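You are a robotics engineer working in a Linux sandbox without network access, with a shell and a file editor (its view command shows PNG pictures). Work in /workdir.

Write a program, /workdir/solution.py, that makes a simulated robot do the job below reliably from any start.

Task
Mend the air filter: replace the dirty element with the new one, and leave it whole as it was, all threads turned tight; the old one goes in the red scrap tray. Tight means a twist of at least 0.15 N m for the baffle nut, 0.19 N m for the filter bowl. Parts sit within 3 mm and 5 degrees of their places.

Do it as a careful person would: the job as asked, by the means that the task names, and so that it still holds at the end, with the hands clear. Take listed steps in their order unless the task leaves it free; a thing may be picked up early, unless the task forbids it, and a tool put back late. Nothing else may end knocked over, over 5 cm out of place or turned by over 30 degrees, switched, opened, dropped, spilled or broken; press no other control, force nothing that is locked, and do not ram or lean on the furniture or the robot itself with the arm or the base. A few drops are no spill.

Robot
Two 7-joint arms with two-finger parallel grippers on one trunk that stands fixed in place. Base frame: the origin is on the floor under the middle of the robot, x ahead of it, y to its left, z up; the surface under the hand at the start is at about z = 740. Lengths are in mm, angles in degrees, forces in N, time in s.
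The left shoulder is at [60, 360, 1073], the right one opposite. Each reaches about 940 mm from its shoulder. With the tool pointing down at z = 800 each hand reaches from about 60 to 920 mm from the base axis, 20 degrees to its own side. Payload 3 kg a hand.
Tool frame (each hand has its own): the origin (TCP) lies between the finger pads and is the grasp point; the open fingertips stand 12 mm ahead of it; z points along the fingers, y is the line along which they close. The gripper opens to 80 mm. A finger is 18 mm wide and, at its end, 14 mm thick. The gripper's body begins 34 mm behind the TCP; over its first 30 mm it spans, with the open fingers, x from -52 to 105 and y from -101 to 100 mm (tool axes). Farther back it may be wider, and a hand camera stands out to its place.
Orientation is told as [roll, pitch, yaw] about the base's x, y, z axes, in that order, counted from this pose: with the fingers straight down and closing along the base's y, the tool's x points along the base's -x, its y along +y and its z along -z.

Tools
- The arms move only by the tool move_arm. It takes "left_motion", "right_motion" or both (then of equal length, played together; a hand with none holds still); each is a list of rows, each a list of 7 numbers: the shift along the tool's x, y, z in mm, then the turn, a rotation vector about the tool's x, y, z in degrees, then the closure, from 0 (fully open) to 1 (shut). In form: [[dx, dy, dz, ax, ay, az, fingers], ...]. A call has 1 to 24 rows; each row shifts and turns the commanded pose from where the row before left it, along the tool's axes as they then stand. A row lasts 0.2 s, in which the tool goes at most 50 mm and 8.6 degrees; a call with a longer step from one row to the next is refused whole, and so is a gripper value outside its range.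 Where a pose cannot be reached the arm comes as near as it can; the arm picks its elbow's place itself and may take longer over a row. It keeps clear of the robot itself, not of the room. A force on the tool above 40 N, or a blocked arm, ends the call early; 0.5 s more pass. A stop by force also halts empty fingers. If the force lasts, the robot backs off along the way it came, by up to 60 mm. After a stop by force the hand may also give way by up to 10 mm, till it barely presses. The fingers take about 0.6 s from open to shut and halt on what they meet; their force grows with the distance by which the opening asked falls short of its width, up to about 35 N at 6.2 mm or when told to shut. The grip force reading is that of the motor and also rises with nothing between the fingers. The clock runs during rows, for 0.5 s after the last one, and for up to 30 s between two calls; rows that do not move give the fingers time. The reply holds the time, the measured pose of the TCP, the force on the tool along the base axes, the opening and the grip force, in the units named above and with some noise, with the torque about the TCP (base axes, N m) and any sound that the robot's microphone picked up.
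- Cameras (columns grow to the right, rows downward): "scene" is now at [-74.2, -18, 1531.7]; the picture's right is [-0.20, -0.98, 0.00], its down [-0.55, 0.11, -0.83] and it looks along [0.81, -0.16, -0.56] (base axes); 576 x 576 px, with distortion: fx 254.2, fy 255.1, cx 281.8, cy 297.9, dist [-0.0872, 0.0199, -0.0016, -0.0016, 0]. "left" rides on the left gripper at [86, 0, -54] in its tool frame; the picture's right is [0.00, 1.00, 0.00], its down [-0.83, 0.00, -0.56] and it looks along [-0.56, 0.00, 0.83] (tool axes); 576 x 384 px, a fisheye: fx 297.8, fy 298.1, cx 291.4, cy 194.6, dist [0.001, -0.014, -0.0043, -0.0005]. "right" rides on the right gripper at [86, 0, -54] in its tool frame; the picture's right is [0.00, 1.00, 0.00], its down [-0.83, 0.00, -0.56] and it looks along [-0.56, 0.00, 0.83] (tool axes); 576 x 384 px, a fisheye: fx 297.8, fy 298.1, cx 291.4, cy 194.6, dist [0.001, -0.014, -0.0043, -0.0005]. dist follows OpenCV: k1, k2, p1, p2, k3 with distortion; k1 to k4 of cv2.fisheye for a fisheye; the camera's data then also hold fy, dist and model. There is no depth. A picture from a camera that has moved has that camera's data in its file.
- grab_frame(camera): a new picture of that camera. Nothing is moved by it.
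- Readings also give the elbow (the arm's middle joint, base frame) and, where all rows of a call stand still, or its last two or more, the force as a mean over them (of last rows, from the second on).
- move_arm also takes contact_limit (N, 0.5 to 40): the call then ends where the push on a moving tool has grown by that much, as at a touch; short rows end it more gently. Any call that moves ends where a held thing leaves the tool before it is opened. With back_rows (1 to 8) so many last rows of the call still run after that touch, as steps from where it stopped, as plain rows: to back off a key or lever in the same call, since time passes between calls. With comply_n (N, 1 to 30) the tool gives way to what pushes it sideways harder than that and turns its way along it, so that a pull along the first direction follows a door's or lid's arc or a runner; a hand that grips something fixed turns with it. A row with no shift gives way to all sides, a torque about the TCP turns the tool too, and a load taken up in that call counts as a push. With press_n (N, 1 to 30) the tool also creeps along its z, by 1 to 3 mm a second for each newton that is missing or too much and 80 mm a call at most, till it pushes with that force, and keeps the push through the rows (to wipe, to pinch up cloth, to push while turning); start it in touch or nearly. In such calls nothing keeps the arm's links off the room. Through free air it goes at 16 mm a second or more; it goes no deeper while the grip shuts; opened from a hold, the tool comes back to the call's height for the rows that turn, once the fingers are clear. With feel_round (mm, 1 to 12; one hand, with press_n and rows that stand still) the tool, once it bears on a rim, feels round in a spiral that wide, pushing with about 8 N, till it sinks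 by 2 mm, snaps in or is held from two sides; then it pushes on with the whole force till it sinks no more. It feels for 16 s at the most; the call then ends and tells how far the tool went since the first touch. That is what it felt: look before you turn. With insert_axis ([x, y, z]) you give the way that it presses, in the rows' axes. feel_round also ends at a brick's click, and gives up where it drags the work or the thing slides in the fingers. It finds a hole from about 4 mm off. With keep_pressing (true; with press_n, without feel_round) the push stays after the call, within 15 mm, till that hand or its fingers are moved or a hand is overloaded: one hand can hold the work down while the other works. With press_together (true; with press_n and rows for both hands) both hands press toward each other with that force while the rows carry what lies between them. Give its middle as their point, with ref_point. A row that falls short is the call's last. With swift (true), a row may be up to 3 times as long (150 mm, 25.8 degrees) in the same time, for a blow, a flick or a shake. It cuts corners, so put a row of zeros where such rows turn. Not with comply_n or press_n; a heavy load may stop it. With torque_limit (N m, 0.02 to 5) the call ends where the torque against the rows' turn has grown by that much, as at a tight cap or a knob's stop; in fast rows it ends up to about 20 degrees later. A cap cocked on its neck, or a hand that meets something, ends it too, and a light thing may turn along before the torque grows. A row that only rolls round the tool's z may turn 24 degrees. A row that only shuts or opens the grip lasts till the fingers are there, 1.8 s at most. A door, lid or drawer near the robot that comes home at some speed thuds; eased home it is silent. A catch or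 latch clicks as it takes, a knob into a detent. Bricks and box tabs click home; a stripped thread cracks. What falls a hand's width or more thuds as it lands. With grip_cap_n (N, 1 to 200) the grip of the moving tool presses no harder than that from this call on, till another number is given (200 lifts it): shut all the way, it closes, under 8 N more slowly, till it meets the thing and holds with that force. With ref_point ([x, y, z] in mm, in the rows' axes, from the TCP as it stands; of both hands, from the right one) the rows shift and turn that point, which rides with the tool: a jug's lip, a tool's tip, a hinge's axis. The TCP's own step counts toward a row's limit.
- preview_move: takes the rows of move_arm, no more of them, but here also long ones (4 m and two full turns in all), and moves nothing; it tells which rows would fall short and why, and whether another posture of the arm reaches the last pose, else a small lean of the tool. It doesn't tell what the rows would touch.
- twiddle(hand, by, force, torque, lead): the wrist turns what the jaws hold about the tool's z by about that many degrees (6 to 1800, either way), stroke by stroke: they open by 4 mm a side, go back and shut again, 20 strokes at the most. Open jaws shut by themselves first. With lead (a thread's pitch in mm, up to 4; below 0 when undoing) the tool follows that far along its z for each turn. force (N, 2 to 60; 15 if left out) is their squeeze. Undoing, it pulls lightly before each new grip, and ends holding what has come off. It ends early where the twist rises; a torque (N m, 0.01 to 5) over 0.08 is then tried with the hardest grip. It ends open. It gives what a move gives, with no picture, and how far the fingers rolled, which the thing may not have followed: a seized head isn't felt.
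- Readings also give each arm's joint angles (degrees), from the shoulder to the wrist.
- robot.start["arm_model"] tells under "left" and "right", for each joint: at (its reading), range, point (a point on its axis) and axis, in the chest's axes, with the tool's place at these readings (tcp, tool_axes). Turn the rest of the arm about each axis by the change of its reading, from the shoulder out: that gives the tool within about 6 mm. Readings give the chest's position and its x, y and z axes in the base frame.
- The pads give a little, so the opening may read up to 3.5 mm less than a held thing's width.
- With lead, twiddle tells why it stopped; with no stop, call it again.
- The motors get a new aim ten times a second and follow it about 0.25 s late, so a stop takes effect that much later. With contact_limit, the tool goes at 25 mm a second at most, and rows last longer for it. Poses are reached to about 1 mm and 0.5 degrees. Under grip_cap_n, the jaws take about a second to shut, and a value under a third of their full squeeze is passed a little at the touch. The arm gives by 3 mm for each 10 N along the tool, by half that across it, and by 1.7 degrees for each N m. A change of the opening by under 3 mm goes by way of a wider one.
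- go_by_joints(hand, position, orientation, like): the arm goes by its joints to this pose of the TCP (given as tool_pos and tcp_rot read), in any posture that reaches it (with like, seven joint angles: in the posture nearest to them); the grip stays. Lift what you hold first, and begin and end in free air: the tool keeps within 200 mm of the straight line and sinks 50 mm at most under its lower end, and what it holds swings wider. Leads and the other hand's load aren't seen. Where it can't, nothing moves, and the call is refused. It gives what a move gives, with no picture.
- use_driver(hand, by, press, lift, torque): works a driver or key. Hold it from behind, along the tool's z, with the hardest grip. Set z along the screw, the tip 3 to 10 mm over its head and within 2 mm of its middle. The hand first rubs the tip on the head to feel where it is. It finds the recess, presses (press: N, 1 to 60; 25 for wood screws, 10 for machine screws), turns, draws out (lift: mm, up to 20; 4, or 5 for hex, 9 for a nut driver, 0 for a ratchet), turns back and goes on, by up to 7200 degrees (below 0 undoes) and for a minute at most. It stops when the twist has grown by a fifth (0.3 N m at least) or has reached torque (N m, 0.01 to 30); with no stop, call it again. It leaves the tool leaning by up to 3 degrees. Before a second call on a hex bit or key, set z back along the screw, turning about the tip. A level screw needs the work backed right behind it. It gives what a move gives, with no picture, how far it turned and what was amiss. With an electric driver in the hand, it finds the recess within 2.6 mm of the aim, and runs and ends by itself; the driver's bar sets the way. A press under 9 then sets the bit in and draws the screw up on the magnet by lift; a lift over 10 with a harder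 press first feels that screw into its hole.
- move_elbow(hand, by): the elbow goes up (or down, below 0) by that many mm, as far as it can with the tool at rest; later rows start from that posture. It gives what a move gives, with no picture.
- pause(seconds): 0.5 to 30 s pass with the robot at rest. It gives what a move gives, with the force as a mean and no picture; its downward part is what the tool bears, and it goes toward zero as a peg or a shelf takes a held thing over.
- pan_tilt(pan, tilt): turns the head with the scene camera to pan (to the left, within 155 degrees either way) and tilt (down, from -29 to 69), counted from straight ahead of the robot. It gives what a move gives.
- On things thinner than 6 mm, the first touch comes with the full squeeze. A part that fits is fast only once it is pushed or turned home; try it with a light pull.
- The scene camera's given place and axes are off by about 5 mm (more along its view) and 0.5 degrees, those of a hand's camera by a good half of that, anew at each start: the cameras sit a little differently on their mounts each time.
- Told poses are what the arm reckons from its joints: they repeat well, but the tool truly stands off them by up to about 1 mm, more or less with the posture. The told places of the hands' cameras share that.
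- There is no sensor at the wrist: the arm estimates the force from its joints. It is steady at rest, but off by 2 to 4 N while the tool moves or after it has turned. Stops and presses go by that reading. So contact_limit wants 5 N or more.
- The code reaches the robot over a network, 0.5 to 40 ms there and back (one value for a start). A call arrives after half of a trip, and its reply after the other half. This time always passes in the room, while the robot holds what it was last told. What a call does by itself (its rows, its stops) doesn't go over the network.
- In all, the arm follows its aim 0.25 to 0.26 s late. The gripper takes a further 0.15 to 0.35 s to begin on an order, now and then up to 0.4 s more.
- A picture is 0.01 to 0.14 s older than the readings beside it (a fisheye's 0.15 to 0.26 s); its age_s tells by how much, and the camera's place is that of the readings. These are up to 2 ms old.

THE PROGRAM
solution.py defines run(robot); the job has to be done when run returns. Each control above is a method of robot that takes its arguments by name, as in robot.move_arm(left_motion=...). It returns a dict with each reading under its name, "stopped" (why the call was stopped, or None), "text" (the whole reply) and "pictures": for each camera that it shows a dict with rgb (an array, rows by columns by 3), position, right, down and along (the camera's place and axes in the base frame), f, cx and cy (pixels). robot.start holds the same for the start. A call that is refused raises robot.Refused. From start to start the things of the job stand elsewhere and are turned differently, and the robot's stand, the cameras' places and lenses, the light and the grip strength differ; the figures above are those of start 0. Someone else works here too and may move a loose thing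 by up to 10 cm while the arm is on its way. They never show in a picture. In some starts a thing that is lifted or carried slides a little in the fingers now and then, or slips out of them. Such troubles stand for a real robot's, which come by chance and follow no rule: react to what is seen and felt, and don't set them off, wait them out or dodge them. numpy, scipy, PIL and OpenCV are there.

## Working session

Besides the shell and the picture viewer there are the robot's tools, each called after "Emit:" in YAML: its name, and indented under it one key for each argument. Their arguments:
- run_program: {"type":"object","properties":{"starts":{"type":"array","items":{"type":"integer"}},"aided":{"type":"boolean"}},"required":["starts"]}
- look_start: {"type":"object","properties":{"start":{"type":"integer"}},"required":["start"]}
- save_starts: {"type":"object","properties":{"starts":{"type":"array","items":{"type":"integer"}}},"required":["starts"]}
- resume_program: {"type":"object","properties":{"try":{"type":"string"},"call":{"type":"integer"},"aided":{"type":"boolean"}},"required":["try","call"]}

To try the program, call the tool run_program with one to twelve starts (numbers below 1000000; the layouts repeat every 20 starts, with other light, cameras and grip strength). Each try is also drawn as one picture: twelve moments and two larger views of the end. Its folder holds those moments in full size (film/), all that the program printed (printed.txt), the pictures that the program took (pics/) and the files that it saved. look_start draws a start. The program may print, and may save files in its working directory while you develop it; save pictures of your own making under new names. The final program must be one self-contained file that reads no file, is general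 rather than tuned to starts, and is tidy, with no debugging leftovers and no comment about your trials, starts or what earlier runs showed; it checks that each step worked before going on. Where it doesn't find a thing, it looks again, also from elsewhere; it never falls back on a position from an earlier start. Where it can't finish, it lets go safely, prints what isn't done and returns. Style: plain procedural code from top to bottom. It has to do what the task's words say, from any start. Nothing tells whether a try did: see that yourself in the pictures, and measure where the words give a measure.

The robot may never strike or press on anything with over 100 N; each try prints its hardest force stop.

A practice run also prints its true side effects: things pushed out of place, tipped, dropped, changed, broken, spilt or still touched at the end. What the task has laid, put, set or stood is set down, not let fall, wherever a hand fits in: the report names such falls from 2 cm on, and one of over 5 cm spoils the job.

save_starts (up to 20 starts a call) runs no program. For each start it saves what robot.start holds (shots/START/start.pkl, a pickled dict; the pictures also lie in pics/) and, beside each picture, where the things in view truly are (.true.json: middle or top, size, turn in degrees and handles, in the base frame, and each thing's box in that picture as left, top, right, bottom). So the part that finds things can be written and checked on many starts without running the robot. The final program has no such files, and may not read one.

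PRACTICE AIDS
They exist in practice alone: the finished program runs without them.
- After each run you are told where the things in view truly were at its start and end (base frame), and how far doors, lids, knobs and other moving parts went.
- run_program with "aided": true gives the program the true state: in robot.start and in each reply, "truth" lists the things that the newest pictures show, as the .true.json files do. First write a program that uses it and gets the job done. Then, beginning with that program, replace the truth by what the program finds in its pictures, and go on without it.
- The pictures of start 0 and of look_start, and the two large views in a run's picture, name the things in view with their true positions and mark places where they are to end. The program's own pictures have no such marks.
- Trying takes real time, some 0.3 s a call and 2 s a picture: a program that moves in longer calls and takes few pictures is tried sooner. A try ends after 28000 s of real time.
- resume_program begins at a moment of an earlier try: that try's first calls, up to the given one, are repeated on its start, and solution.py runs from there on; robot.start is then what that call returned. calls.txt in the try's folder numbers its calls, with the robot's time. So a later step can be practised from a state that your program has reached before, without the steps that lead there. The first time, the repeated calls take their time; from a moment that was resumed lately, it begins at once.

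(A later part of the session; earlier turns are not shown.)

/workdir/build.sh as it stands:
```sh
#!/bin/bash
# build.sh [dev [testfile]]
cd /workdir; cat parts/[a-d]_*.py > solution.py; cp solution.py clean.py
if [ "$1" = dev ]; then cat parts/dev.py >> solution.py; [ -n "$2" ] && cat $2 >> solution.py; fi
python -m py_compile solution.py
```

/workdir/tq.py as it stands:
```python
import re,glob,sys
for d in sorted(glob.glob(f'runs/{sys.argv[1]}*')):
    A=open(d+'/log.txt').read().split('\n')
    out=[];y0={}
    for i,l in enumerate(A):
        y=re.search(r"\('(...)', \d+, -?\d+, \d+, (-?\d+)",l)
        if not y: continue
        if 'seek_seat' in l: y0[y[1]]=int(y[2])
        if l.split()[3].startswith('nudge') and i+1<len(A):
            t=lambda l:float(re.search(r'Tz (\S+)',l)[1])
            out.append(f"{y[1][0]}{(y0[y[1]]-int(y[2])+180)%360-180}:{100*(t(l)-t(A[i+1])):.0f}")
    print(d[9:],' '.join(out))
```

Emit:
run_program:
  starts: [100,101,102,103,104,105,107,111,112,116,119,109]

```text
start 100: the program ran to its end; ended at 485 s after 333 calls; force stops 0; side effects: none; picture: runs/041_start100/film.png
truly, at the start (base frame, mm): new element middle [623.0, 138.0, 758.0], turned -90.0 degrees; baffle nut middle [653.0, -40.0, 851.0], turned -90.0 degrees; filter bowl middle [653.0, -40.0, 839.0], turned -90.0 degrees; dirty element middle [653.0, -40.0, 825.0], turned -90.0 degrees; red scrap tray top [626.0, -281.0, 745.0], turned -70.0 degrees; white spares tray middle [632.0, 248.0, 747.0], turned -87.0 degrees; red scrap tray middle [626.0, -281.0, 752.0], turned -70.0 degrees; filter head middle [653.0, -40.0, 795.0], turned -90.0 degrees; orange t-shirt middle [652.0, 491.0, 780.0], its own corners (two of the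 hem, then the upper outer ends) [[696.0, 432.0, 745.0], [648.0, 468.0, 745.0], [659.0, 590.0, 745.0], [735.0, 452.0, 745.0]], the middle of its top edge [645.0, 516.0, 801.0], 17% lying open; shirt basket middle [650.0, 495.0, 765.0], turned -90.0 degrees; blue t-shirt middle [652.0, -569.0, 780.0], its own corners (two of the hem, then the upper outer ends) [[696.0, -628.0, 745.0], [648.0, -592.0, 745.0], [659.0, -470.0, 745.0], [735.0, -608.0, 745.0]], the middle of its top edge [645.0, -544.0, 801.0], 17% lying open; leaflet middle [888.0, 11.0, 873.0], turned -89.0 degrees
truly, at the end (base frame, mm): new element middle [653.0, -40.0, 825.0], turned -91.0 degrees; baffle nut middle [653.0, -41.0, 851.0], turned 62.0 degrees; filter bowl middle [653.0, -41.0, 839.0], turned 90.0 degrees; dirty element middle [625.0, -281.0, 763.0], turned -90.0 degrees; red scrap tray top [626.0, -281.0, 745.0], turned -70.0 degrees; orange t-shirt middle [652.0, 491.0, 780.0], its own corners (two of the hem, then the upper outer ends) [[696.0, 432.0, 745.0], [648.0, 468.0, 745.0], [659.0, 590.0, 745.0], [735.0, 452.0, 745.0]], the middle of its top edge [645.0, 516.0, 801.0], 17% lying open; blue t-shirt middle [652.0, -569.0, 780.0], its own corners (two of the hem, then the upper outer ends) [[696.0, -628.0, 745.0], [648.0, -592.0, 745.0], [659.0, -470.0, 745.0], [735.0, -608.0, 745.0]], the middle of its top edge [645.0, -544.0, 801.0], 17% lying open; shirt basket middle [650.0, 495.0, 765.0], turned -90.0 degrees; shirt basket middle [650.0, -565.0, 765.0], turned -90.0 degrees; red scrap tray middle [626.0, -281.0, 752.0], turned -70.0 degrees; white spares tray middle [632.0, 248.0, 747.0], turned -87.0 degrees
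The baffle nut is tight, at about 0.26 N m.
The filter bowl is tight, at about 0.29 N m.
The air filter is mended.

start 101: the program ran to its end; ended at 809 s after 539 calls; force stops 0; side effects: none; picture: runs/041_start101/film.png
truly, at the start (base frame, mm): new element middle [600.0, 409.0, 758.0], turned -154.0 degrees; baffle nut middle [653.0, 60.0, 851.0], turned -90.0 degrees; filter bowl middle [653.0, 60.0, 839.0], turned -90.0 degrees; dirty element middle [653.0, 60.0, 825.0], turned -90.0 degrees; red scrap tray top [665.0, -178.0, 745.0], turned -123.0 degrees; white spares tray middle [638.0, 262.0, 747.0], turned -64.0 degrees; red scrap tray middle [665.0, -178.0, 752.0], turned -123.0 degrees; filter head middle [653.0, 60.0, 795.0], turned -90.0 degrees; orange t-shirt middle [652.0, 591.0, 780.0], its own corners (two of the hem, then the upper outer ends) [[696.0, 532.0, 745.0], [648.0, 568.0, 745.0], [659.0, 690.0, 745.0], [735.0, 552.0, 745.0]], the middle of its top edge [645.0, 616.0, 801.0], 17% lying open; shirt basket middle [650.0, 595.0, 765.0], turned -90.0 degrees
truly, at the end (base frame, mm): new element middle [652.0, 61.0, 825.0], turned -121.0 degrees; baffle nut middle [652.0, 60.0, 851.0], turned -131.0 degrees; filter bowl middle [652.0, 60.0, 839.0], turned -76.0 degrees; dirty element middle [665.0, -177.0, 763.0], turned -89.0 degrees; red scrap tray top [665.0, -178.0, 745.0], turned -123.0 degrees; blue t-shirt middle [652.0, -469.0, 780.0], its own corners (two of the hem, then the upper outer ends) [[696.0, -528.0, 745.0], [648.0, -492.0, 745.0], [659.0, -370.0, 745.0], [735.0, -508.0, 745.0]], the middle of its top edge [645.0, -444.0, 801.0], 17% lying open; orange t-shirt middle [652.0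, 591.0, 780.0], its own corners (two of the hem, then the upper outer ends) [[696.0, 532.0, 745.0], [648.0, 568.0, 745.0], [659.0, 690.0, 745.0], [735.0, 552.0, 745.0]], the middle of its top edge [645.0, 616.0, 801.0], 17% lying open; shirt basket middle [650.0, -465.0, 765.0], turned -90.0 degrees; shirt basket middle [650.0, 595.0, 765.0], turned -90.0 degrees; white spares tray middle [638.0, 263.0, 747.0], turned -64.0 degrees
Looking where the baffle nut has got to.
Looking where the new element has got to.
Looking where the new element has got to.
Looking where the new element has got to.
Looking where the new element has got to.
Looking where the new element has got to.
The baffle nut is tight, at about 0.28 N m.
The filter bowl is tight, at about 0.31 N m.
The air filter is mended.

start 102: the program ran to its end; ended at 522 s after 350 calls; force stops 0; side effects: none; picture: runs/041_start102/film.png
truly, at the start (base frame, mm): new element middle [646.0, 321.0, 758.0], turned 92.0 degrees; baffle nut middle [603.0, 10.0, 851.0], turned -90.0 degrees; filter bowl middle [603.0, 10.0, 839.0], turned -90.0 degrees; dirty element middle [603.0, 10.0, 825.0], turned -90.0 degrees; red scrap tray top [594.0, -219.0, 745.0], turned -93.0 degrees; red scrap tray middle [594.0, -219.0, 752.0], turned -93.0 degrees; white spares tray middle [586.0, 284.0, 747.0], turned -67.0 degrees; filter head middle [603.0, 10.0, 795.0], turned -90.0 degrees; leaflet middle [843.0, 50.0, 873.0], turned -78.0 degrees; blue t-shirt middle [602.0, -519.0, 780.0], its own corners (two of the hem, then the upper outer ends) [[647.0, -578.0, 745.0], [598.0, -542.0, 745.0], [609.0, -420.0, 745.0], [685.0, -557.0, 745.0]], the middle of its top edge [595.0, -494.0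, 801.0], 17% lying open; orange t-shirt middle [601.0, 541.0, 780.0], its own corners (two of the hem, then the upper outer ends) [[646.0, 482.0, 745.0], [598.0, 518.0, 745.0], [608.0, 640.0, 745.0], [685.0, 503.0, 745.0]], the middle of its top edge [595.0, 566.0, 801.0], 17% lying open
truly, at the end (base frame, mm): new element middle [602.0, 11.0, 825.0], turned 93.0 degrees; baffle nut middle [603.0, 10.0, 851.0], turned -105.0 degrees; filter bowl middle [603.0, 10.0, 839.0], turned -76.0 degrees; dirty element middle [592.0, -219.0, 763.0], turned -90.0 degrees; red scrap tray top [594.0, -219.0, 745.0], turned -93.0 degrees; blue t-shirt middle [602.0, -519.0, 780.0], its own corners (two of the hem, then the upper outer ends) [[647.0, -578.0, 745.0], [598.0, -542.0, 745.0], [609.0, -420.0, 745.0], [685.0, -557.0, 745.0]], the middle of its top edge [595.0, -494.0, 801.0], 17% lying open; orange t-shirt middle [601.0, 541.0, 780.0], its own corners (two of the hem, then the upper outer ends) [[646.0, 482.0, 745.0], [598.0, 518.0, 745.0], [608.0, 640.0, 745.0], [685.0, 503.0, 745.0]], the middle of its top edge [595.0, 566.0, 801.0], 17% lying open; shirt basket middle [600.0, -515.0, 765.0], turned -90.0 degrees; shirt basket middle [600.0, 545.0, 765.0], turned -90.0 degrees; white spares tray middle [586.0, 284.0, 747.0], turned -67.0 degrees; red scrap tray middle [594.0, -219.0, 752.0], turned -93.0 degrees
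The baffle nut is tight, at about 0.23 N m.
The filter bowl is tight, at about 0.43 N m.
The air filter is mended.

start 103: the program ran to its end; ended at 519 s after 353 calls; force stops 0; side effects: none; picture: runs/041_start103/film.png
truly, at the start (base frame, mm): new element middle [422.0, 283.0, 758.0], turned -123.0 degrees; baffle nut middle [603.0, 110.0, 851.0], turned -90.0 degrees; filter bowl middle [603.0, 110.0, 839.0], turned -90.0 degrees; dirty element middle [603.0, 110.0, 825.0], turned -90.0 degrees; red scrap tray top [568.0, -187.0, 745.0], turned -78.0 degrees; red scrap tray middle [568.0, -187.0, 752.0], turned -78.0 degrees; filter head middle [603.0, 110.0, 795.0], turned -90.0 degrees; white spares tray middle [611.0, 359.0, 747.0], turned -97.0 degrees; blue t-shirt middle [602.0, -419.0, 780.0], its own corners (two of the hem, then the upper outer ends) [[647.0, -478.0, 745.0], [598.0, -442.0, 745.0], [609.0, -320.0, 745.0], [685.0, -457.0, 745.0]], the middle of its top edge [595.0, -394.0, 801.0], 17% lying open; shirt basket middle [600.0, -415.0, 765.0], turned -90.0 degrees; leaflet middle [807.0, 102.0, 873.0], turned -95.0 degrees
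truly, at the end (base frame, mm): new element middle [602.0, 111.0, 825.0], turned -123.0 degrees; baffle nut middle [602.0, 110.0, 851.0], turned 87.0 degrees; filter bowl middle [602.0, 110.0, 839.0], turned 110.0 degrees; dirty element middle [566.0, -186.0, 763.0], turned -90.0 degrees; red scrap tray top [568.0, -187.0, 745.0], turned -78.0 degrees; blue t-shirt middle [602.0, -419.0, 780.0], its own corners (two of the hem, then the upper outer ends) [[647.0, -478.0, 745.0], [598.0, -442.0, 745.0], [609.0, -320.0, 745.0], [685.0, -457.0, 745.0]], the middle of its top edge [595.0, -394.0, 801.0], 17% lying open; shirt basket middle [600.0, -415.0, 765.0], turned -90.0 degrees; orange t-shirt middle [601.0, 641.0, 780.0], its own corners (two of the hem, then the upper outer ends) [[646.0, 582.0, 745.0], [598.0, 618.0, 745.0], [608.0, 740.0, 745.0], [685.0, 603.0, 745.0]], the middle of its top edge [595.0, 666.0, 801.0], 17% lying open; shirt basket middle [600.0, 645.0, 765.0], turned -90.0 degrees; white spares tray middle [611.0, 359.0, 747.0], turned -97.0 degrees; red scrap tray middle [568.0, -187.0, 752.0], turned -78.0 degrees
The baffle nut is tight, at about 0.34 N m.
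The filter bowl is tight, at about 0.29 N m.
The air filter is mended.

start 104: the program ran to its end; ended at 506 s after 352 calls; force stops 0; side effects: none; picture: runs/041_start104/film.png
truly, at the start (base frame, mm): new element middle [437.0, 86.0, 758.0], turned 17.0 degrees; baffle nut middle [603.0, -40.0, 851.0], turned -90.0 degrees; filter bowl middle [603.0, -40.0, 839.0], turned -90.0 degrees; dirty element middle [603.0, -40.0, 825.0], turned -90.0 degrees; red scrap tray top [606.0, -305.0, 745.0], turned -80.0 degrees; red scrap tray middle [606.0, -305.0, 752.0], turned -80.0 degrees; white spares tray middle [613.0, 241.0, 747.0], turned -102.0 degrees; filter head middle [603.0, -40.0, 795.0], turned -90.0 degrees; orange t-shirt middle [602.0, 491.0, 780.0], its own corners (two of the hem, then the upper outer ends) [[646.0, 432.0, 745.0], [598.0, 468.0, 745.0], [609.0, 590.0, 745.0], [685.0, 452.0, 745.0]], the middle of its top edge [595.0, 516.0, 801.0], 17% lying open; leaflet middle [813.0, 12.0, 873.0], turned -87.0 degrees
truly, at the end (base frame, mm): new element middle [603.0, -40.0, 825.0], turned 17.0 degrees; baffle nut middle [602.0, -40.0, 851.0], turned 63.0 degrees; filter bowl middle [602.0, -40.0, 839.0], turned 90.0 degrees; dirty element middle [605.0, -308.0, 763.0], turned -91.0 degrees; red scrap tray top [606.0, -305.0, 745.0], turned -80.0 degrees; orange t-shirt middle [602.0, 491.0, 780.0], its own corners (two of the hem, then the upper outer ends) [[646.0, 432.0, 745.0], [598.0, 468.0, 745.0], [609.0, 590.0, 745.0], [685.0, 452.0, 745.0]], the middle of its top edge [595.0, 516.0, 801.0], 17% lying open; blue t-shirt middle [602.0, -569.0, 780.0], its own corners (two of the hem, then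 the upper outer ends) [[646.0, -628.0, 745.0], [598.0, -592.0, 745.0], [609.0, -470.0, 745.0], [685.0, -608.0, 745.0]], the middle of its top edge [595.0, -544.0, 801.0], 17% lying open; shirt basket middle [600.0, 495.0, 765.0], turned -90.0 degrees; shirt basket middle [600.0, -565.0, 765.0], turned -90.0 degrees; red scrap tray middle [606.0, -305.0, 752.0], turned -80.0 degrees; white spares tray middle [613.0, 241.0, 747.0], turned -102.0 degrees
Looking where the dirty element has got to.
The baffle nut is tight, at about 0.27 N m.
The filter bowl is tight, at about 0.30 N m.
The air filter is mended.

start 105: the program ran to its end; ended at 499 s after 336 calls; force stops 0; side effects: none; picture: runs/041_start105/film.png
truly, at the start (base frame, mm): new element middle [671.0, 180.0, 758.0], turned -59.0 degrees; baffle nut middle [653.0, 60.0, 851.0], turned -90.0 degrees; filter bowl middle [653.0, 60.0, 839.0], turned -90.0 degrees; dirty element middle [653.0, 60.0, 825.0], turned -90.0 degrees; red scrap tray top [608.0, -148.0, 745.0], turned -82.0 degrees; white spares tray middle [667.0, 335.0, 747.0], turned -86.0 degrees; red scrap tray middle [608.0, -148.0, 752.0], turned -82.0 degrees; filter head middle [653.0, 60.0, 795.0], turned -90.0 degrees; blue t-shirt middle [652.0, -469.0, 780.0], its own corners (two of the hem, then the upper outer ends) [[696.0, -528.0, 745.0], [648.0, -492.0, 745.0], [659.0, -370.0, 745.0], [735.0, -508.0, 745.0]], the middle of its top edge [645.0, -444.0, 801.0], 17% lying open
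truly, at the end (base frame, mm): new element middle [653.0, 60.0, 825.0], turned 21.0 degrees; baffle nut middle [653.0, 60.0, 851.0], turned 78.0 degrees; filter bowl middle [653.0, 60.0, 839.0], turned 107.0 degrees; dirty element middle [606.0, -149.0, 763.0], turned -90.0 degrees; red scrap tray top [608.0, -148.0, 745.0], turned -82.0 degrees; blue t-shirt middle [652.0, -469.0, 780.0], its own corners (two of the hem, then the upper outer ends) [[696.0, -528.0, 745.0], [648.0, -492.0, 745.0], [659.0, -370.0, 745.0], [735.0, -508.0, 745.0]], the middle of its top edge [645.0, -444.0, 801.0], 17% lying open; orange t-shirt middle [652.0, 591.0, 780.0], its own corners (two of the hem, then the upper outer ends) [[696.0, 532.0, 745.0], [648.0, 568.0, 745.0], [659.0, 690.0, 745.0], [735.0, 552.0, 745.0]], the middle of its top edge [645.0, 616.0, 801.0], 17% lying open; shirt basket middle [650.0, -465.0, 765.0], turned -90.0 degrees; shirt basket middle [650.0, 595.0, 765.0], turned -90.0 degrees; white spares tray middle [667.0, 335.0, 747.0], turned -86.0 degrees
The baffle nut is tight, at about 0.37 N m.
The filter bowl is tight, at about 0.35 N m.
The air filter is mended.

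start 107: the program ran to its end; ended at 530 s after 367 calls; force stops 0; side effects: none; picture: runs/041_start107/film.png
truly, at the start (base frame, mm): new element middle [406.0, 256.0, 758.0], turned -128.0 degrees; baffle nut middle [603.0, 60.0, 851.0], turned -90.0 degrees; filter bowl middle [603.0, 60.0, 839.0], turned -90.0 degrees; dirty element middle [603.0, 60.0, 825.0], turned -90.0 degrees; red scrap tray top [605.0, -195.0, 745.0], turned -105.0 degrees; white spares tray middle [621.0, 267.0, 747.0], turned -88.0 degrees; red scrap tray middle [605.0, -195.0, 752.0], turned -105.0 degrees; filter head middle [603.0, 60.0, 795.0], turned -90.0 degrees; blue t-shirt middle [602.0, -469.0, 780.0], its own corners (two of the hem, then the upper outer ends) [[647.0, -528.0, 745.0], [598.0, -492.0, 745.0], [609.0, -370.0, 745.0], [685.0, -507.0, 745.0]], the middle of its top edge [595.0, -444.0, 801.0], 17% lying open; orange t-shirt middle [601.0, 591.0, 780.0], its own corners (two of the hem, then the upper outer ends) [[646.0, 532.0, 745.0], [598.0, 568.0, 745.0], [608.0, 690.0, 745.0], [685.0, 553.0, 745.0]], the middle of its top edge [595.0, 616.0, 801.0], 17% lying open; shirt basket middle [600.0, -465.0, 765.0], turned -90.0 degrees; shirt basket middle [600.0, 595.0, 765.0], turned -90.0 degrees; folded blue t-shirt middle [853.0, -432.0, 771.0], turned -89.0 degrees
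truly, at the end (base frame, mm): new element middle [603.0, 61.0, 825.0], turned -129.0 degrees; baffle nut middle [603.0, 60.0, 851.0], turned 78.0 degrees; filter bowl middle [603.0, 60.0, 839.0], turned 106.0 degrees; dirty element middle [604.0, -196.0, 763.0], turned -91.0 degrees; red scrap tray top [605.0, -195.0, 745.0], turned -105.0 degrees; blue t-shirt middle [602.0, -469.0, 780.0], its own corners (two of the hem, then the upper outer ends) [[647.0, -528.0, 745.0], [598.0, -492.0, 745.0], [609.0, -370.0, 745.0], [685.0, -507.0, 745.0]], the middle of its top edge [595.0, -444.0, 801.0], 17% lying open; orange t-shirt middle [601.0, 591.0, 780.0], its own corners (two of the hem, then the upper outer ends) [[646.0, 532.0, 745.0], [598.0, 568.0, 745.0], [608.0, 690.0, 745.0], [685.0, 553.0, 745.0]], the middle of its top edge [595.0, 616.0, 801.0], 17% lying open; shirt basket middle [600.0, -465.0, 765.0], turned -90.0 degrees; shirt basket middle [600.0, 595.0, 765.0], turned -90.0 degrees; white spares tray middle [621.0, 267.0, 747.0], turned -88.0 degrees
The baffle nut is tight, at about 0.25 N m.
The filter bowl is tight, at about 0.31 N m.
The air filter is mended.

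start 111: the program ran to its end; ended at 579 s after 393 calls; force stops 0; side effects: none; picture: runs/041_start111/film.png
truly, at the start (base frame, mm): new element middle [687.0, 171.0, 758.0], turned 129.0 degrees; baffle nut middle [753.0, 60.0, 851.0], turned -90.0 degrees; filter bowl middle [753.0, 60.0, 839.0], turned -90.0 degrees; dirty element middle [753.0, 60.0, 825.0], turned -90.0 degrees; red scrap tray top [725.0, -196.0, 745.0], turned -109.0 degrees; white spares tray middle [732.0, 345.0, 747.0], turned -70.0 degrees; red scrap tray middle [725.0, -196.0, 752.0], turned -109.0 degrees
truly, at the end (base frame, mm): new element middle [754.0, 60.0, 825.0], turned 129.0 degrees; baffle nut middle [753.0, 60.0, 851.0], turned 88.0 degrees; filter bowl middle [753.0, 60.0, 839.0], turned 111.0 degrees; dirty element middle [725.0, -197.0, 763.0], turned -90.0 degrees; red scrap tray top [725.0, -196.0, 745.0], turned -109.0 degrees; blue t-shirt middle [752.0, -469.0, 780.0], its own corners (two of the hem, then the upper outer ends) [[796.0, -528.0, 745.0], [748.0, -492.0, 745.0], [759.0, -370.0, 745.0], [835.0, -508.0, 745.0]], the middle of its top edge [745.0, -444.0, 801.0], 17% lying open; orange t-shirt middle [752.0, 591.0, 780.0], its own corners (two of the hem, then the upper outer ends) [[796.0, 532.0, 745.0], [748.0, 568.0, 745.0], [759.0, 690.0, 745.0], [835.0, 552.0, 745.0]], the middle of its top edge [745.0, 616.0, 801.0], 17% lying open; shirt basket middle [750.0, -465.0, 765.0], turned -90.0 degrees
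The baffle nut is tight, at about 0.23 N m.
The filter bowl is tight, at about 0.32 N m.
The air filter is mended.

start 112: the program ran to its end; ended at 569 s after 380 calls; force stops 0; side effects: none; picture: runs/041_start112/film.png
truly, at the start (base frame, mm): new element middle [638.0, 194.0, 758.0], turned 109.0 degrees; baffle nut middle [753.0, 110.0, 851.0], turned -90.0 degrees; filter bowl middle [753.0, 110.0, 839.0], turned -90.0 degrees; dirty element middle [753.0, 110.0, 825.0], turned -90.0 degrees; red scrap tray top [708.0, -173.0, 745.0], turned -80.0 degrees; red scrap tray middle [708.0, -173.0, 752.0], turned -80.0 degrees; blue t-shirt middle [752.0, -419.0, 780.0], its own corners (two of the hem, then the upper outer ends) [[796.0, -478.0, 745.0], [748.0, -442.0, 745.0], [759.0, -320.0, 745.0], [835.0, -458.0, 745.0]], the middle of its top edge [745.0, -394.0, 801.0], 17% lying open; shirt basket middle [750.0, -415.0, 765.0], turned -90.0 degrees; filter head middle [753.0, 110.0, 795.0], turned -90.0 degrees; white spares tray middle [763.0, 381.0, 747.0], turned -121.0 degrees
truly, at the end (base frame, mm): new element middle [754.0, 110.0, 825.0], turned 109.0 degrees; baffle nut middle [753.0, 110.0, 851.0], turned 75.0 degrees; filter bowl middle [753.0, 110.0, 839.0], turned 111.0 degrees; dirty element middle [708.0, -173.0, 763.0], turned -91.0 degrees; red scrap tray top [708.0, -173.0, 745.0], turned -80.0 degrees; blue t-shirt middle [752.0, -419.0, 780.0], its own corners (two of the hem, then the upper outer ends) [[796.0, -478.0, 745.0], [748.0, -442.0, 745.0], [759.0, -320.0, 745.0], [835.0, -458.0, 745.0]], the middle of its top edge [745.0, -394.0, 801.0], 17% lying open
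The baffle nut is tight, at about 0.26 N m.
The filter bowl is tight, at about 0.34 N m.
The air filter is mended.

start 116: the program ran to its end; ended at 501 s after 338 calls; force stops 0; side effects: none; picture: runs/041_start116/film.png
truly, at the start (base frame, mm): new element middle [658.0, 46.0, 758.0], turned 167.0 degrees; baffle nut middle [753.0, -90.0, 851.0], turned -90.0 degrees; filter bowl middle [753.0, -90.0, 839.0], turned -90.0 degrees; dirty element middle [753.0, -90.0, 825.0], turned -90.0 degrees; red scrap tray top [719.0, -335.0, 745.0], turned -112.0 degrees; red scrap tray middle [719.0, -335.0, 752.0], turned -112.0 degrees; white spares tray middle [753.0, 181.0, 747.0], turned -87.0 degrees; orange t-shirt middle [752.0, 442.0, 780.0], its own corners (two of the hem, then the upper outer ends) [[796.0, 382.0, 745.0], [748.0, 418.0, 745.0], [758.0, 540.0, 745.0], [835.0, 403.0, 745.0]], the middle of its top edge [745.0, 466.0, 801.0], 17% lying open; filter head middle [753.0, -90.0, 795.0], turned -90.0 degrees; shirt basket middle [750.0, 445.0, 765.0], turned -90.0 degrees
truly, at the end (base frame, mm): new element middle [753.0, -89.0, 825.0], turned 166.0 degrees; baffle nut middle [753.0, -90.0, 851.0], turned 71.0 degrees; filter bowl middle [753.0, -90.0, 839.0], turned 97.0 degrees; dirty element middle [718.0, -336.0, 763.0], turned -91.0 degrees; red scrap tray top [719.0, -335.0, 745.0], turned -112.0 degrees; orange t-shirt middle [752.0, 442.0, 780.0], its own corners (two of the hem, then the upper outer ends) [[796.0, 382.0, 745.0], [748.0, 418.0, 745.0], [758.0, 540.0, 745.0], [835.0, 403.0, 745.0]], the middle of its top edge [745.0, 466.0, 801.0], 17% lying open; shirt basket middle [750.0,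 445.0, 765.0], turned -90.0 degrees
The baffle nut is tight, at about 0.23 N m.
The filter bowl is tight, at about 0.27 N m.
The air filter is mended.

start 119: the program ran to its end; ended at 501 s after 335 calls; force stops 0; side effects: none; picture: runs/041_start119/film.png
truly, at the start (base frame, mm): new element middle [587.0, 155.0, 758.0], turned 152.0 degrees; baffle nut middle [703.0, -90.0, 851.0], turned -90.0 degrees; filter bowl middle [703.0, -90.0, 839.0], turned -90.0 degrees; dirty element middle [703.0, -90.0, 825.0], turned -90.0 degrees; red scrap tray top [672.0, -368.0, 745.0], turned -79.0 degrees; red scrap tray middle [672.0, -368.0, 752.0], turned -79.0 degrees; white spares tray middle [707.0, 182.0, 747.0], turned -93.0 degrees; filter head middle [703.0, -90.0, 795.0], turned -90.0 degrees; leaflet middle [922.0, -39.0, 873.0], turned -101.0 degrees; blue t-shirt middle [702.0, -618.0, 780.0], its own corners (two of the hem, then the upper outer ends) [[747.0, -678.0, 745.0], [699.0, -642.0, 745.0], [709.0, -520.0, 745.0], [785.0, -657.0, 745.0]], the middle of its top edge [695.0, -594.0, 801.0], 17% lying open; shirt basket middle [700.0, -615.0, 765.0], turned -90.0 degrees; orange t-shirt middle [702.0, 442.0, 780.0], its own corners (two of the hem, then the upper outer ends) [[746.0, 382.0, 745.0], [698.0, 418.0, 745.0], [708.0, 540.0, 745.0], [785.0, 403.0, 745.0]], the middle of its top edge [695.0, 466.0, 801.0], 17% lying open; shirt basket middle [700.0, 445.0, 765.0], turned -90.0 degrees
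truly, at the end (base frame, mm): new element middle [703.0, -89.0, 825.0], turned 152.0 degrees; baffle nut middle [703.0, -90.0, 851.0], turned 67.0 degrees; filter bowl middle [703.0, -90.0, 839.0], turned 92.0 degrees; dirty element middle [671.0, -368.0, 763.0], turned -89.0 degrees; red scrap tray top [672.0, -368.0, 745.0], turned -79.0 degrees; orange t-shirt middle [702.0, 442.0, 780.0], its own corners (two of the hem, then the upper outer ends) [[746.0, 382.0, 745.0], [698.0, 418.0, 745.0], [708.0, 540.0, 745.0], [785.0, 403.0, 745.0]], the middle of its top edge [695.0, 466.0, 801.0], 17% lying open; shirt basket middle [700.0, 445.0, 765.0], turned -90.0 degrees; blue t-shirt middle [702.0, -618.0, 780.0], its own corners (two of the hem, then the upper outer ends) [[747.0, -678.0, 745.0], [699.0, -642.0, 745.0], [709.0, -520.0, 745.0], [785.0, -657.0, 745.0]], the middle of its top edge [695.0, -594.0, 801.0], 17% lying open; red scrap tray middle [672.0, -368.0, 752.0], turned -79.0 degrees; shirt basket middle [700.0, -615.0, 765.0], turned -90.0 degrees
The baffle nut is tight, at about 0.31 N m.
The filter bowl is tight, at about 0.29 N m.
The air filter is mended.

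start 109: the program ran to its end; ended at 519 s after 371 calls; force stops 0; side effects: none; picture: runs/041_start109/film.png
truly, at the start (base frame, mm): new element middle [726.0, 193.0, 758.0], turned 107.0 degrees; baffle nut middle [603.0, -90.0, 851.0], turned -90.0 degrees; filter bowl middle [603.0, -90.0, 839.0], turned -90.0 degrees; dirty element middle [603.0, -90.0, 825.0], turned -90.0 degrees; red scrap tray top [599.0, -332.0, 745.0], turned -76.0 degrees; red scrap tray middle [599.0, -332.0, 752.0], turned -76.0 degrees; filter head middle [603.0, -90.0, 795.0], turned -90.0 degrees; white spares tray middle [593.0, 169.0, 747.0], turned -96.0 degrees; leaflet middle [807.0, -60.0, 873.0], turned -94.0 degrees; orange t-shirt middle [602.0, 441.0, 780.0], its own corners (two of the hem, then the upper outer ends) [[646.0, 382.0, 745.0], [598.0, 418.0, 745.0], [608.0, 540.0, 745.0], [685.0, 403.0, 745.0]], the middle of its top edge [595.0, 466.0, 801.0], 17% lying open; blue t-shirt middle [602.0, -619.0, 780.0], its own corners (two of the hem, then the upper outer ends) [[647.0, -678.0, 745.0], [599.0, -642.0, 745.0], [609.0, -520.0, 745.0], [685.0, -657.0, 745.0]], the middle of its top edge [595.0, -594.0, 801.0], 17% lying open
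truly, at the end (base frame, mm): new element middle [603.0, -90.0, 825.0], turned 147.0 degrees; baffle nut middle [603.0, -90.0, 851.0], turned -99.0 degrees; filter bowl middle [603.0, -90.0, 839.0], turned -75.0 degrees; dirty element middle [598.0, -332.0, 763.0], turned -90.0 degrees; red scrap tray top [599.0, -332.0, 745.0], turned -76.0 degrees; orange t-shirt middle [602.0, 441.0, 780.0], its own corners (two of the hem, then the upper outer ends) [[646.0, 382.0, 745.0], [598.0, 418.0, 745.0], [608.0, 540.0, 745.0], [685.0, 403.0, 745.0]], the middle of its top edge [595.0, 466.0, 801.0], 17% lying open; shirt basket middle [600.0, 445.0, 765.0], turned -90.0 degrees; blue t-shirt middle [602.0, -619.0, 780.0], its own corners (two of the hem, then the upper outer ends) [[647.0, -678.0, 745.0], [599.0, -642.0, 745.0], [609.0, -520.0, 745.0], [685.0, -657.0, 745.0]], the middle of its top edge [595.0, -594.0, 801.0], 17% lying open; shirt basket middle [600.0, -615.0, 765.0], turned -90.0 degrees; red scrap tray middle [599.0, -332.0, 752.0], turned -76.0 degrees
The baffle nut is tight, at about 0.17 N m.
The filter bowl is tight, at about 0.33 N m.
The air filter is mended.
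```

View /workdir/runs/041_start101/film.png

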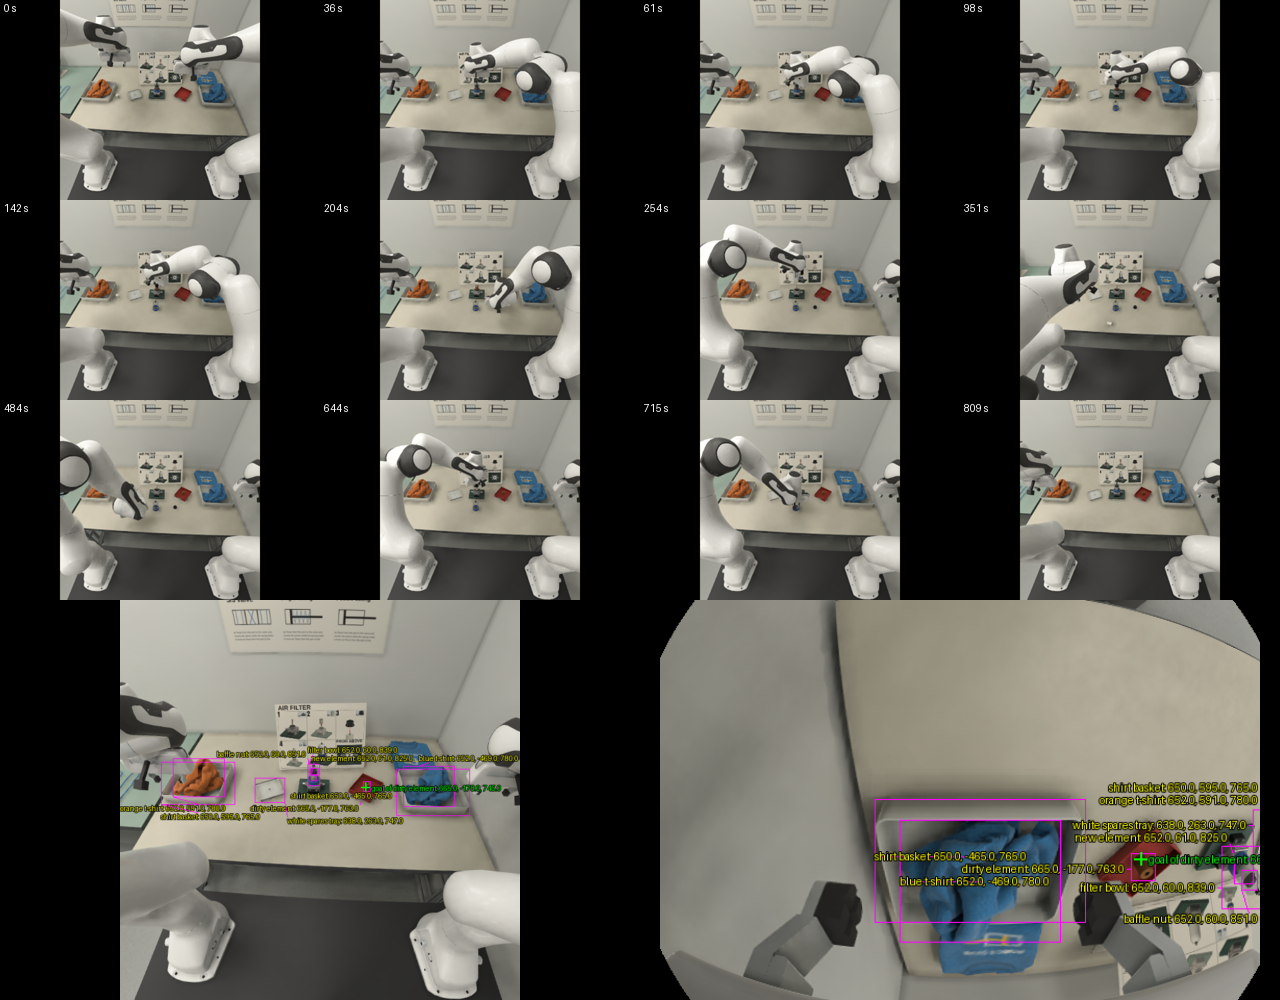

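```bash
cd /workdir; ls runs/041_start101 runs/041_start101/pics | head -30; head -c 700 runs/041_start101/calls.txt; echo; cat runs/041_start109/printed.txt; cp solution.py solution_041.py; cp -r parts parts_v4
```

```text
runs/041_start101:
calls.txt
film
film.png
pics
printed.txt
solution.py

runs/041_start101/pics:
000_left.json
000_left.png
000_right.json
000_right.png
000_scene.json
000_scene.png
005_left.json
005_left.png
008_left.json
008_left.png
013_right.json
013_right.png
017_right.json
017_right.png
020_right.json
020_right.png
024_right.json
024_right.png
028_right.json
028_right.png
033_right.json
1 2.4 s move_arm
2 4.5 s move_arm
3 5.5 s pause
4 5.5 s grab_frame
5 6.7 s move_arm
6 7.7 s pause
7 7.7 s grab_frame
8 11.6 s move_arm
9 15.0 s move_arm
10 16.0 s pause
11 16.0 s grab_frame
12 17.9 s move_arm
13 18.9 s pause
14 18.9 s grab_frame
15 21.8 s move_arm
16 22.8 s pause
17 22.8 s grab_frame
18 24.8 s move_arm
19 25.8 s pause
20 25.8 s grab_frame
21 27.1 s move_arm
22 27.8 s move_arm
23 28.9 s pause
24 28.9 s grab_frame
25 30.2 s move_arm
26 30.9 s move_arm
27 31.9 s pause
28 31.9 s grab_frame
29 34.2 s move_arm
30 34.9 s move_arm
31 35.9 s pause
32 35.9 s grab_frame
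33 37.1 s move_arm
34 37.8 s move_arm
35 40.1 s move_arm
36 41.8 s move_arm
37 43.5 s move_arm
38 46.4 s move_arm
39 
The baffle nut is tight, at about 0.17 N m.
The filter bowl is tight, at about 0.33 N m.
The air filter is mended.
```

```bash
cd /workdir && ./build.sh dev
```

```text
(no output)
```

Emit:
run_program:
  starts: [101,109,104]
  aided: true

```text
start 101: the program ran to its end; ended at 545 s after 390 calls; force stops 0; side effects: none; picture: runs/042_start101/film.png
truly, at the start (base frame, mm): new element middle [600.0, 409.0, 758.0], turned -154.0 degrees; baffle nut middle [653.0, 60.0, 851.0], turned -90.0 degrees; filter bowl middle [653.0, 60.0, 839.0], turned -90.0 degrees; dirty element middle [653.0, 60.0, 825.0], turned -90.0 degrees; red scrap tray top [665.0, -178.0, 745.0], turned -123.0 degrees; white spares tray middle [638.0, 262.0, 747.0], turned -64.0 degrees; red scrap tray middle [665.0, -178.0, 752.0], turned -123.0 degrees; filter head middle [653.0, 60.0, 795.0], turned -90.0 degrees; orange t-shirt middle [652.0, 591.0, 780.0], its own corners (two of the hem, then the upper outer ends) [[696.0, 532.0, 745.0], [648.0, 568.0, 745.0], [659.0, 690.0, 745.0], [735.0, 552.0, 745.0]], the middle of its top edge [645.0, 616.0, 801.0], 17% lying open; shirt basket middle [650.0, 595.0, 765.0], turned -90.0 degrees
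truly, at the end (base frame, mm): new element middle [129.0, 168.0, 59.0], turned 3.0 degrees; baffle nut middle [514.0, -100.0, 748.0], turned -75.0 degrees; filter bowl middle [493.0, 59.0, 786.0], turned 175.0 degrees; dirty element middle [664.0, -179.0, 763.0], turned -90.0 degrees; red scrap tray top [665.0, -178.0, 745.0], turned -123.0 degrees; blue t-shirt middle [652.0, -469.0, 780.0], its own corners (two of the hem, then the upper outer ends) [[696.0, -528.0, 745.0], [648.0, -492.0, 745.0], [659.0, -370.0, 745.0], [735.0, -508.0, 745.0]], the middle of its top edge [645.0, -444.0, 801.0], 17% lying open; orange t-shirt middle [652.0, 596.0, 780.0], its own corners (two of the hem, then the upper outer ends) [[697.0, 537.0, 745.0], [649.0, 573.0, 745.0], [660.0, 695.0, 745.0], [735.0, 556.0, 745.0]], the middle of its top edge [647.0, 623.0, 800.0], 17% lying open; shirt basket middle [650.0, -465.0, 765.0], turned -90.0 degrees; shirt basket middle [651.0, 600.0, 765.0], turned -90.0 degrees; white spares tray middle [638.0, 262.0, 747.0], turned -64.0 degrees
Looking where the filter bowl has got to.
Looking where the filter bowl has got to.
Looking where the new element has got to.
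Stopped: the new element is nowhere to be seen. Not done: fit the new element; screw the baffle nut tight; screw the filter bowl tight; see that the dirty element is still in the red tray.

start 109: the program ran to its end; ended at 510 s after 359 calls; force stops 0; side effects: none; picture: runs/042_start109/film.png
truly, at the start (base frame, mm): new element middle [726.0, 193.0, 758.0], turned 107.0 degrees; baffle nut middle [603.0, -90.0, 851.0], turned -90.0 degrees; filter bowl middle [603.0, -90.0, 839.0], turned -90.0 degrees; dirty element middle [603.0, -90.0, 825.0], turned -90.0 degrees; red scrap tray top [599.0, -332.0, 745.0], turned -76.0 degrees; red scrap tray middle [599.0, -332.0, 752.0], turned -76.0 degrees; filter head middle [603.0, -90.0, 795.0], turned -90.0 degrees; white spares tray middle [593.0, 169.0, 747.0], turned -96.0 degrees; leaflet middle [807.0, -60.0, 873.0], turned -94.0 degrees; orange t-shirt middle [602.0, 441.0, 780.0], its own corners (two of the hem, then the upper outer ends) [[646.0, 382.0, 745.0], [598.0, 418.0, 745.0], [608.0, 540.0, 745.0], [685.0, 403.0, 745.0]], the middle of its top edge [595.0, 466.0, 801.0], 17% lying open; blue t-shirt middle [602.0, -619.0, 780.0], its own corners (two of the hem, then the upper outer ends) [[647.0, -678.0, 745.0], [599.0, -642.0, 745.0], [609.0, -520.0, 745.0], [685.0, -657.0, 745.0]], the middle of its top edge [595.0, -594.0, 801.0], 17% lying open
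truly, at the end (base frame, mm): new element middle [599.0, -92.0, 825.0], turned 156.0 degrees; baffle nut middle [598.0, -92.0, 851.0], turned -100.0 degrees; filter bowl middle [598.0, -92.0, 839.0], turned -72.0 degrees; dirty element middle [597.0, -332.0, 763.0], turned -90.0 degrees; red scrap tray top [599.0, -332.0, 745.0], turned -76.0 degrees; orange t-shirt middle [602.0, 441.0, 780.0], its own corners (two of the hem, then the upper outer ends) [[646.0, 382.0, 745.0], [598.0, 418.0, 745.0], [608.0, 540.0, 745.0], [685.0, 403.0, 745.0]], the middle of its top edge [595.0, 466.0, 801.0], 17% lying open; blue t-shirt middle [602.0, -619.0, 780.0], its own corners (two of the hem, then the upper outer ends) [[647.0, -678.0, 745.0], [599.0, -642.0, 745.0], [609.0, -520.0, 745.0], [685.0, -657.0, 745.0]], the middle of its top edge [595.0, -594.0, 801.0], 17% lying open; shirt basket middle [600.0, 445.0, 765.0], turned -90.0 degrees; shirt basket middle [600.0, -615.0, 765.0], turned -90.0 degrees; red scrap tray middle [599.0, -332.0, 752.0], turned -76.0 degrees
The baffle nut is tight, at about 0.20 N m.
The filter bowl is tight, at about 0.33 N m.
The air filter is mended.

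start 104: the program ran to its end; ended at 492 s after 339 calls; force stops 0; side effects: none; picture: runs/042_start104/film.png
truly, at the start (base frame, mm): new element middle [437.0, 86.0, 758.0], turned 17.0 degrees; baffle nut middle [603.0, -40.0, 851.0], turned -90.0 degrees; filter bowl middle [603.0, -40.0, 839.0], turned -90.0 degrees; dirty element middle [603.0, -40.0, 825.0], turned -90.0 degrees; red scrap tray top [606.0, -305.0, 745.0], turned -80.0 degrees; red scrap tray middle [606.0, -305.0, 752.0], turned -80.0 degrees; white spares tray middle [613.0, 241.0, 747.0], turned -102.0 degrees; filter head middle [603.0, -40.0, 795.0], turned -90.0 degrees; orange t-shirt middle [602.0, 491.0, 780.0], its own corners (two of the hem, then the upper outer ends) [[646.0, 432.0, 745.0], [598.0, 468.0, 745.0], [609.0, 590.0, 745.0], [685.0, 452.0, 745.0]], the middle of its top edge [595.0, 516.0, 801.0], 17% lying open; leaflet middle [813.0, 12.0, 873.0], turned -87.0 degrees
truly, at the end (base frame, mm): new element middle [602.0, -40.0, 825.0], turned 17.0 degrees; baffle nut middle [602.0, -41.0, 851.0], turned 65.0 degrees; filter bowl middle [602.0, -41.0, 839.0], turned 92.0 degrees; dirty element middle [605.0, -304.0, 763.0], turned -90.0 degrees; red scrap tray top [606.0, -305.0, 745.0], turned -80.0 degrees; orange t-shirt middle [602.0, 491.0, 780.0], its own corners (two of the hem, then the upper outer ends) [[646.0, 432.0, 745.0], [598.0, 468.0, 745.0], [609.0, 590.0, 745.0], [685.0, 452.0, 745.0]], the middle of its top edge [595.0, 516.0, 801.0], 17% lying open; blue t-shirt middle [602.0, -569.0, 780.0], its own corners (two of the hem, then the upper outer ends) [[646.0, -628.0, 745.0], [598.0, -592.0, 745.0], [609.0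, -470.0, 745.0], [685.0, -608.0, 745.0]], the middle of its top edge [595.0, -544.0, 801.0], 17% lying open; shirt basket middle [600.0, 495.0, 765.0], turned -90.0 degrees; shirt basket middle [600.0, -565.0, 765.0], turned -90.0 degrees; red scrap tray middle [606.0, -305.0, 752.0], turned -80.0 degrees; white spares tray middle [613.0, 241.0, 747.0], turned -102.0 degrees
The baffle nut is tight, at about 0.25 N m.
The filter bowl is tight, at about 0.32 N m.
The air filter is mended.
```

```bash
cd /workdir && python ev.py 042 | cut -c1-1500; python tq.py 042
```

```text
== runs/042_start101
1:head [653, 60, -90] glide<travel<stand | 4:+++search | 37:HAND r | 58:SLIP travel<set_down fil 552,121,765,7,92 | 63:+search | 94:STOP glide<feel_down<stand_up fil 401,-21,788,175,4 | 104:+++search | 229:STOP glide<feel_down<grip_on_bench new 600,409,758,-154,0 | 230:HAND l | 234:+search | 252:heard: thud set_fingers<let_go new 130,169,57,3,90 | 276:+++++++++++++++++++++++++++++++++++search | 389:HAND r
== runs/042_start104
1:head [603, -40, -90] glide<travel<stand | 4:+++++search | 43:HAND r | 147:+++search
== runs/042_start109
1:head [603, -90, -90] glide<travel<stand | 4:+++search | 37:HAND r | 56:MOVED filhe [603,-90,795][599,-92,795] | 57:head [599, -92, -91] glide<lift | 143:+search | 172:HAND l | 178:feel new [-1.2, -0.4, -32.0] | 355:+search
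start101 
start104 b-8:3 b-1:15 b6:16 b12:23 b17:28 b19:19 b19:22 b21:29 f-13:27 f-12:25 f-10:18 f-9:24 f-7:32 f-5:33 f-4:26 f-3:37
start109 b-10:-3 b-3:4 b4:16 b10:25 b15:39 b15:6 b15:-4 b15:27 b16:37 b16:19 f-14:1 f-12:21 f-10:40 f-9:31 f-8:23 f-6:25 f-5:54 f-4:18
```

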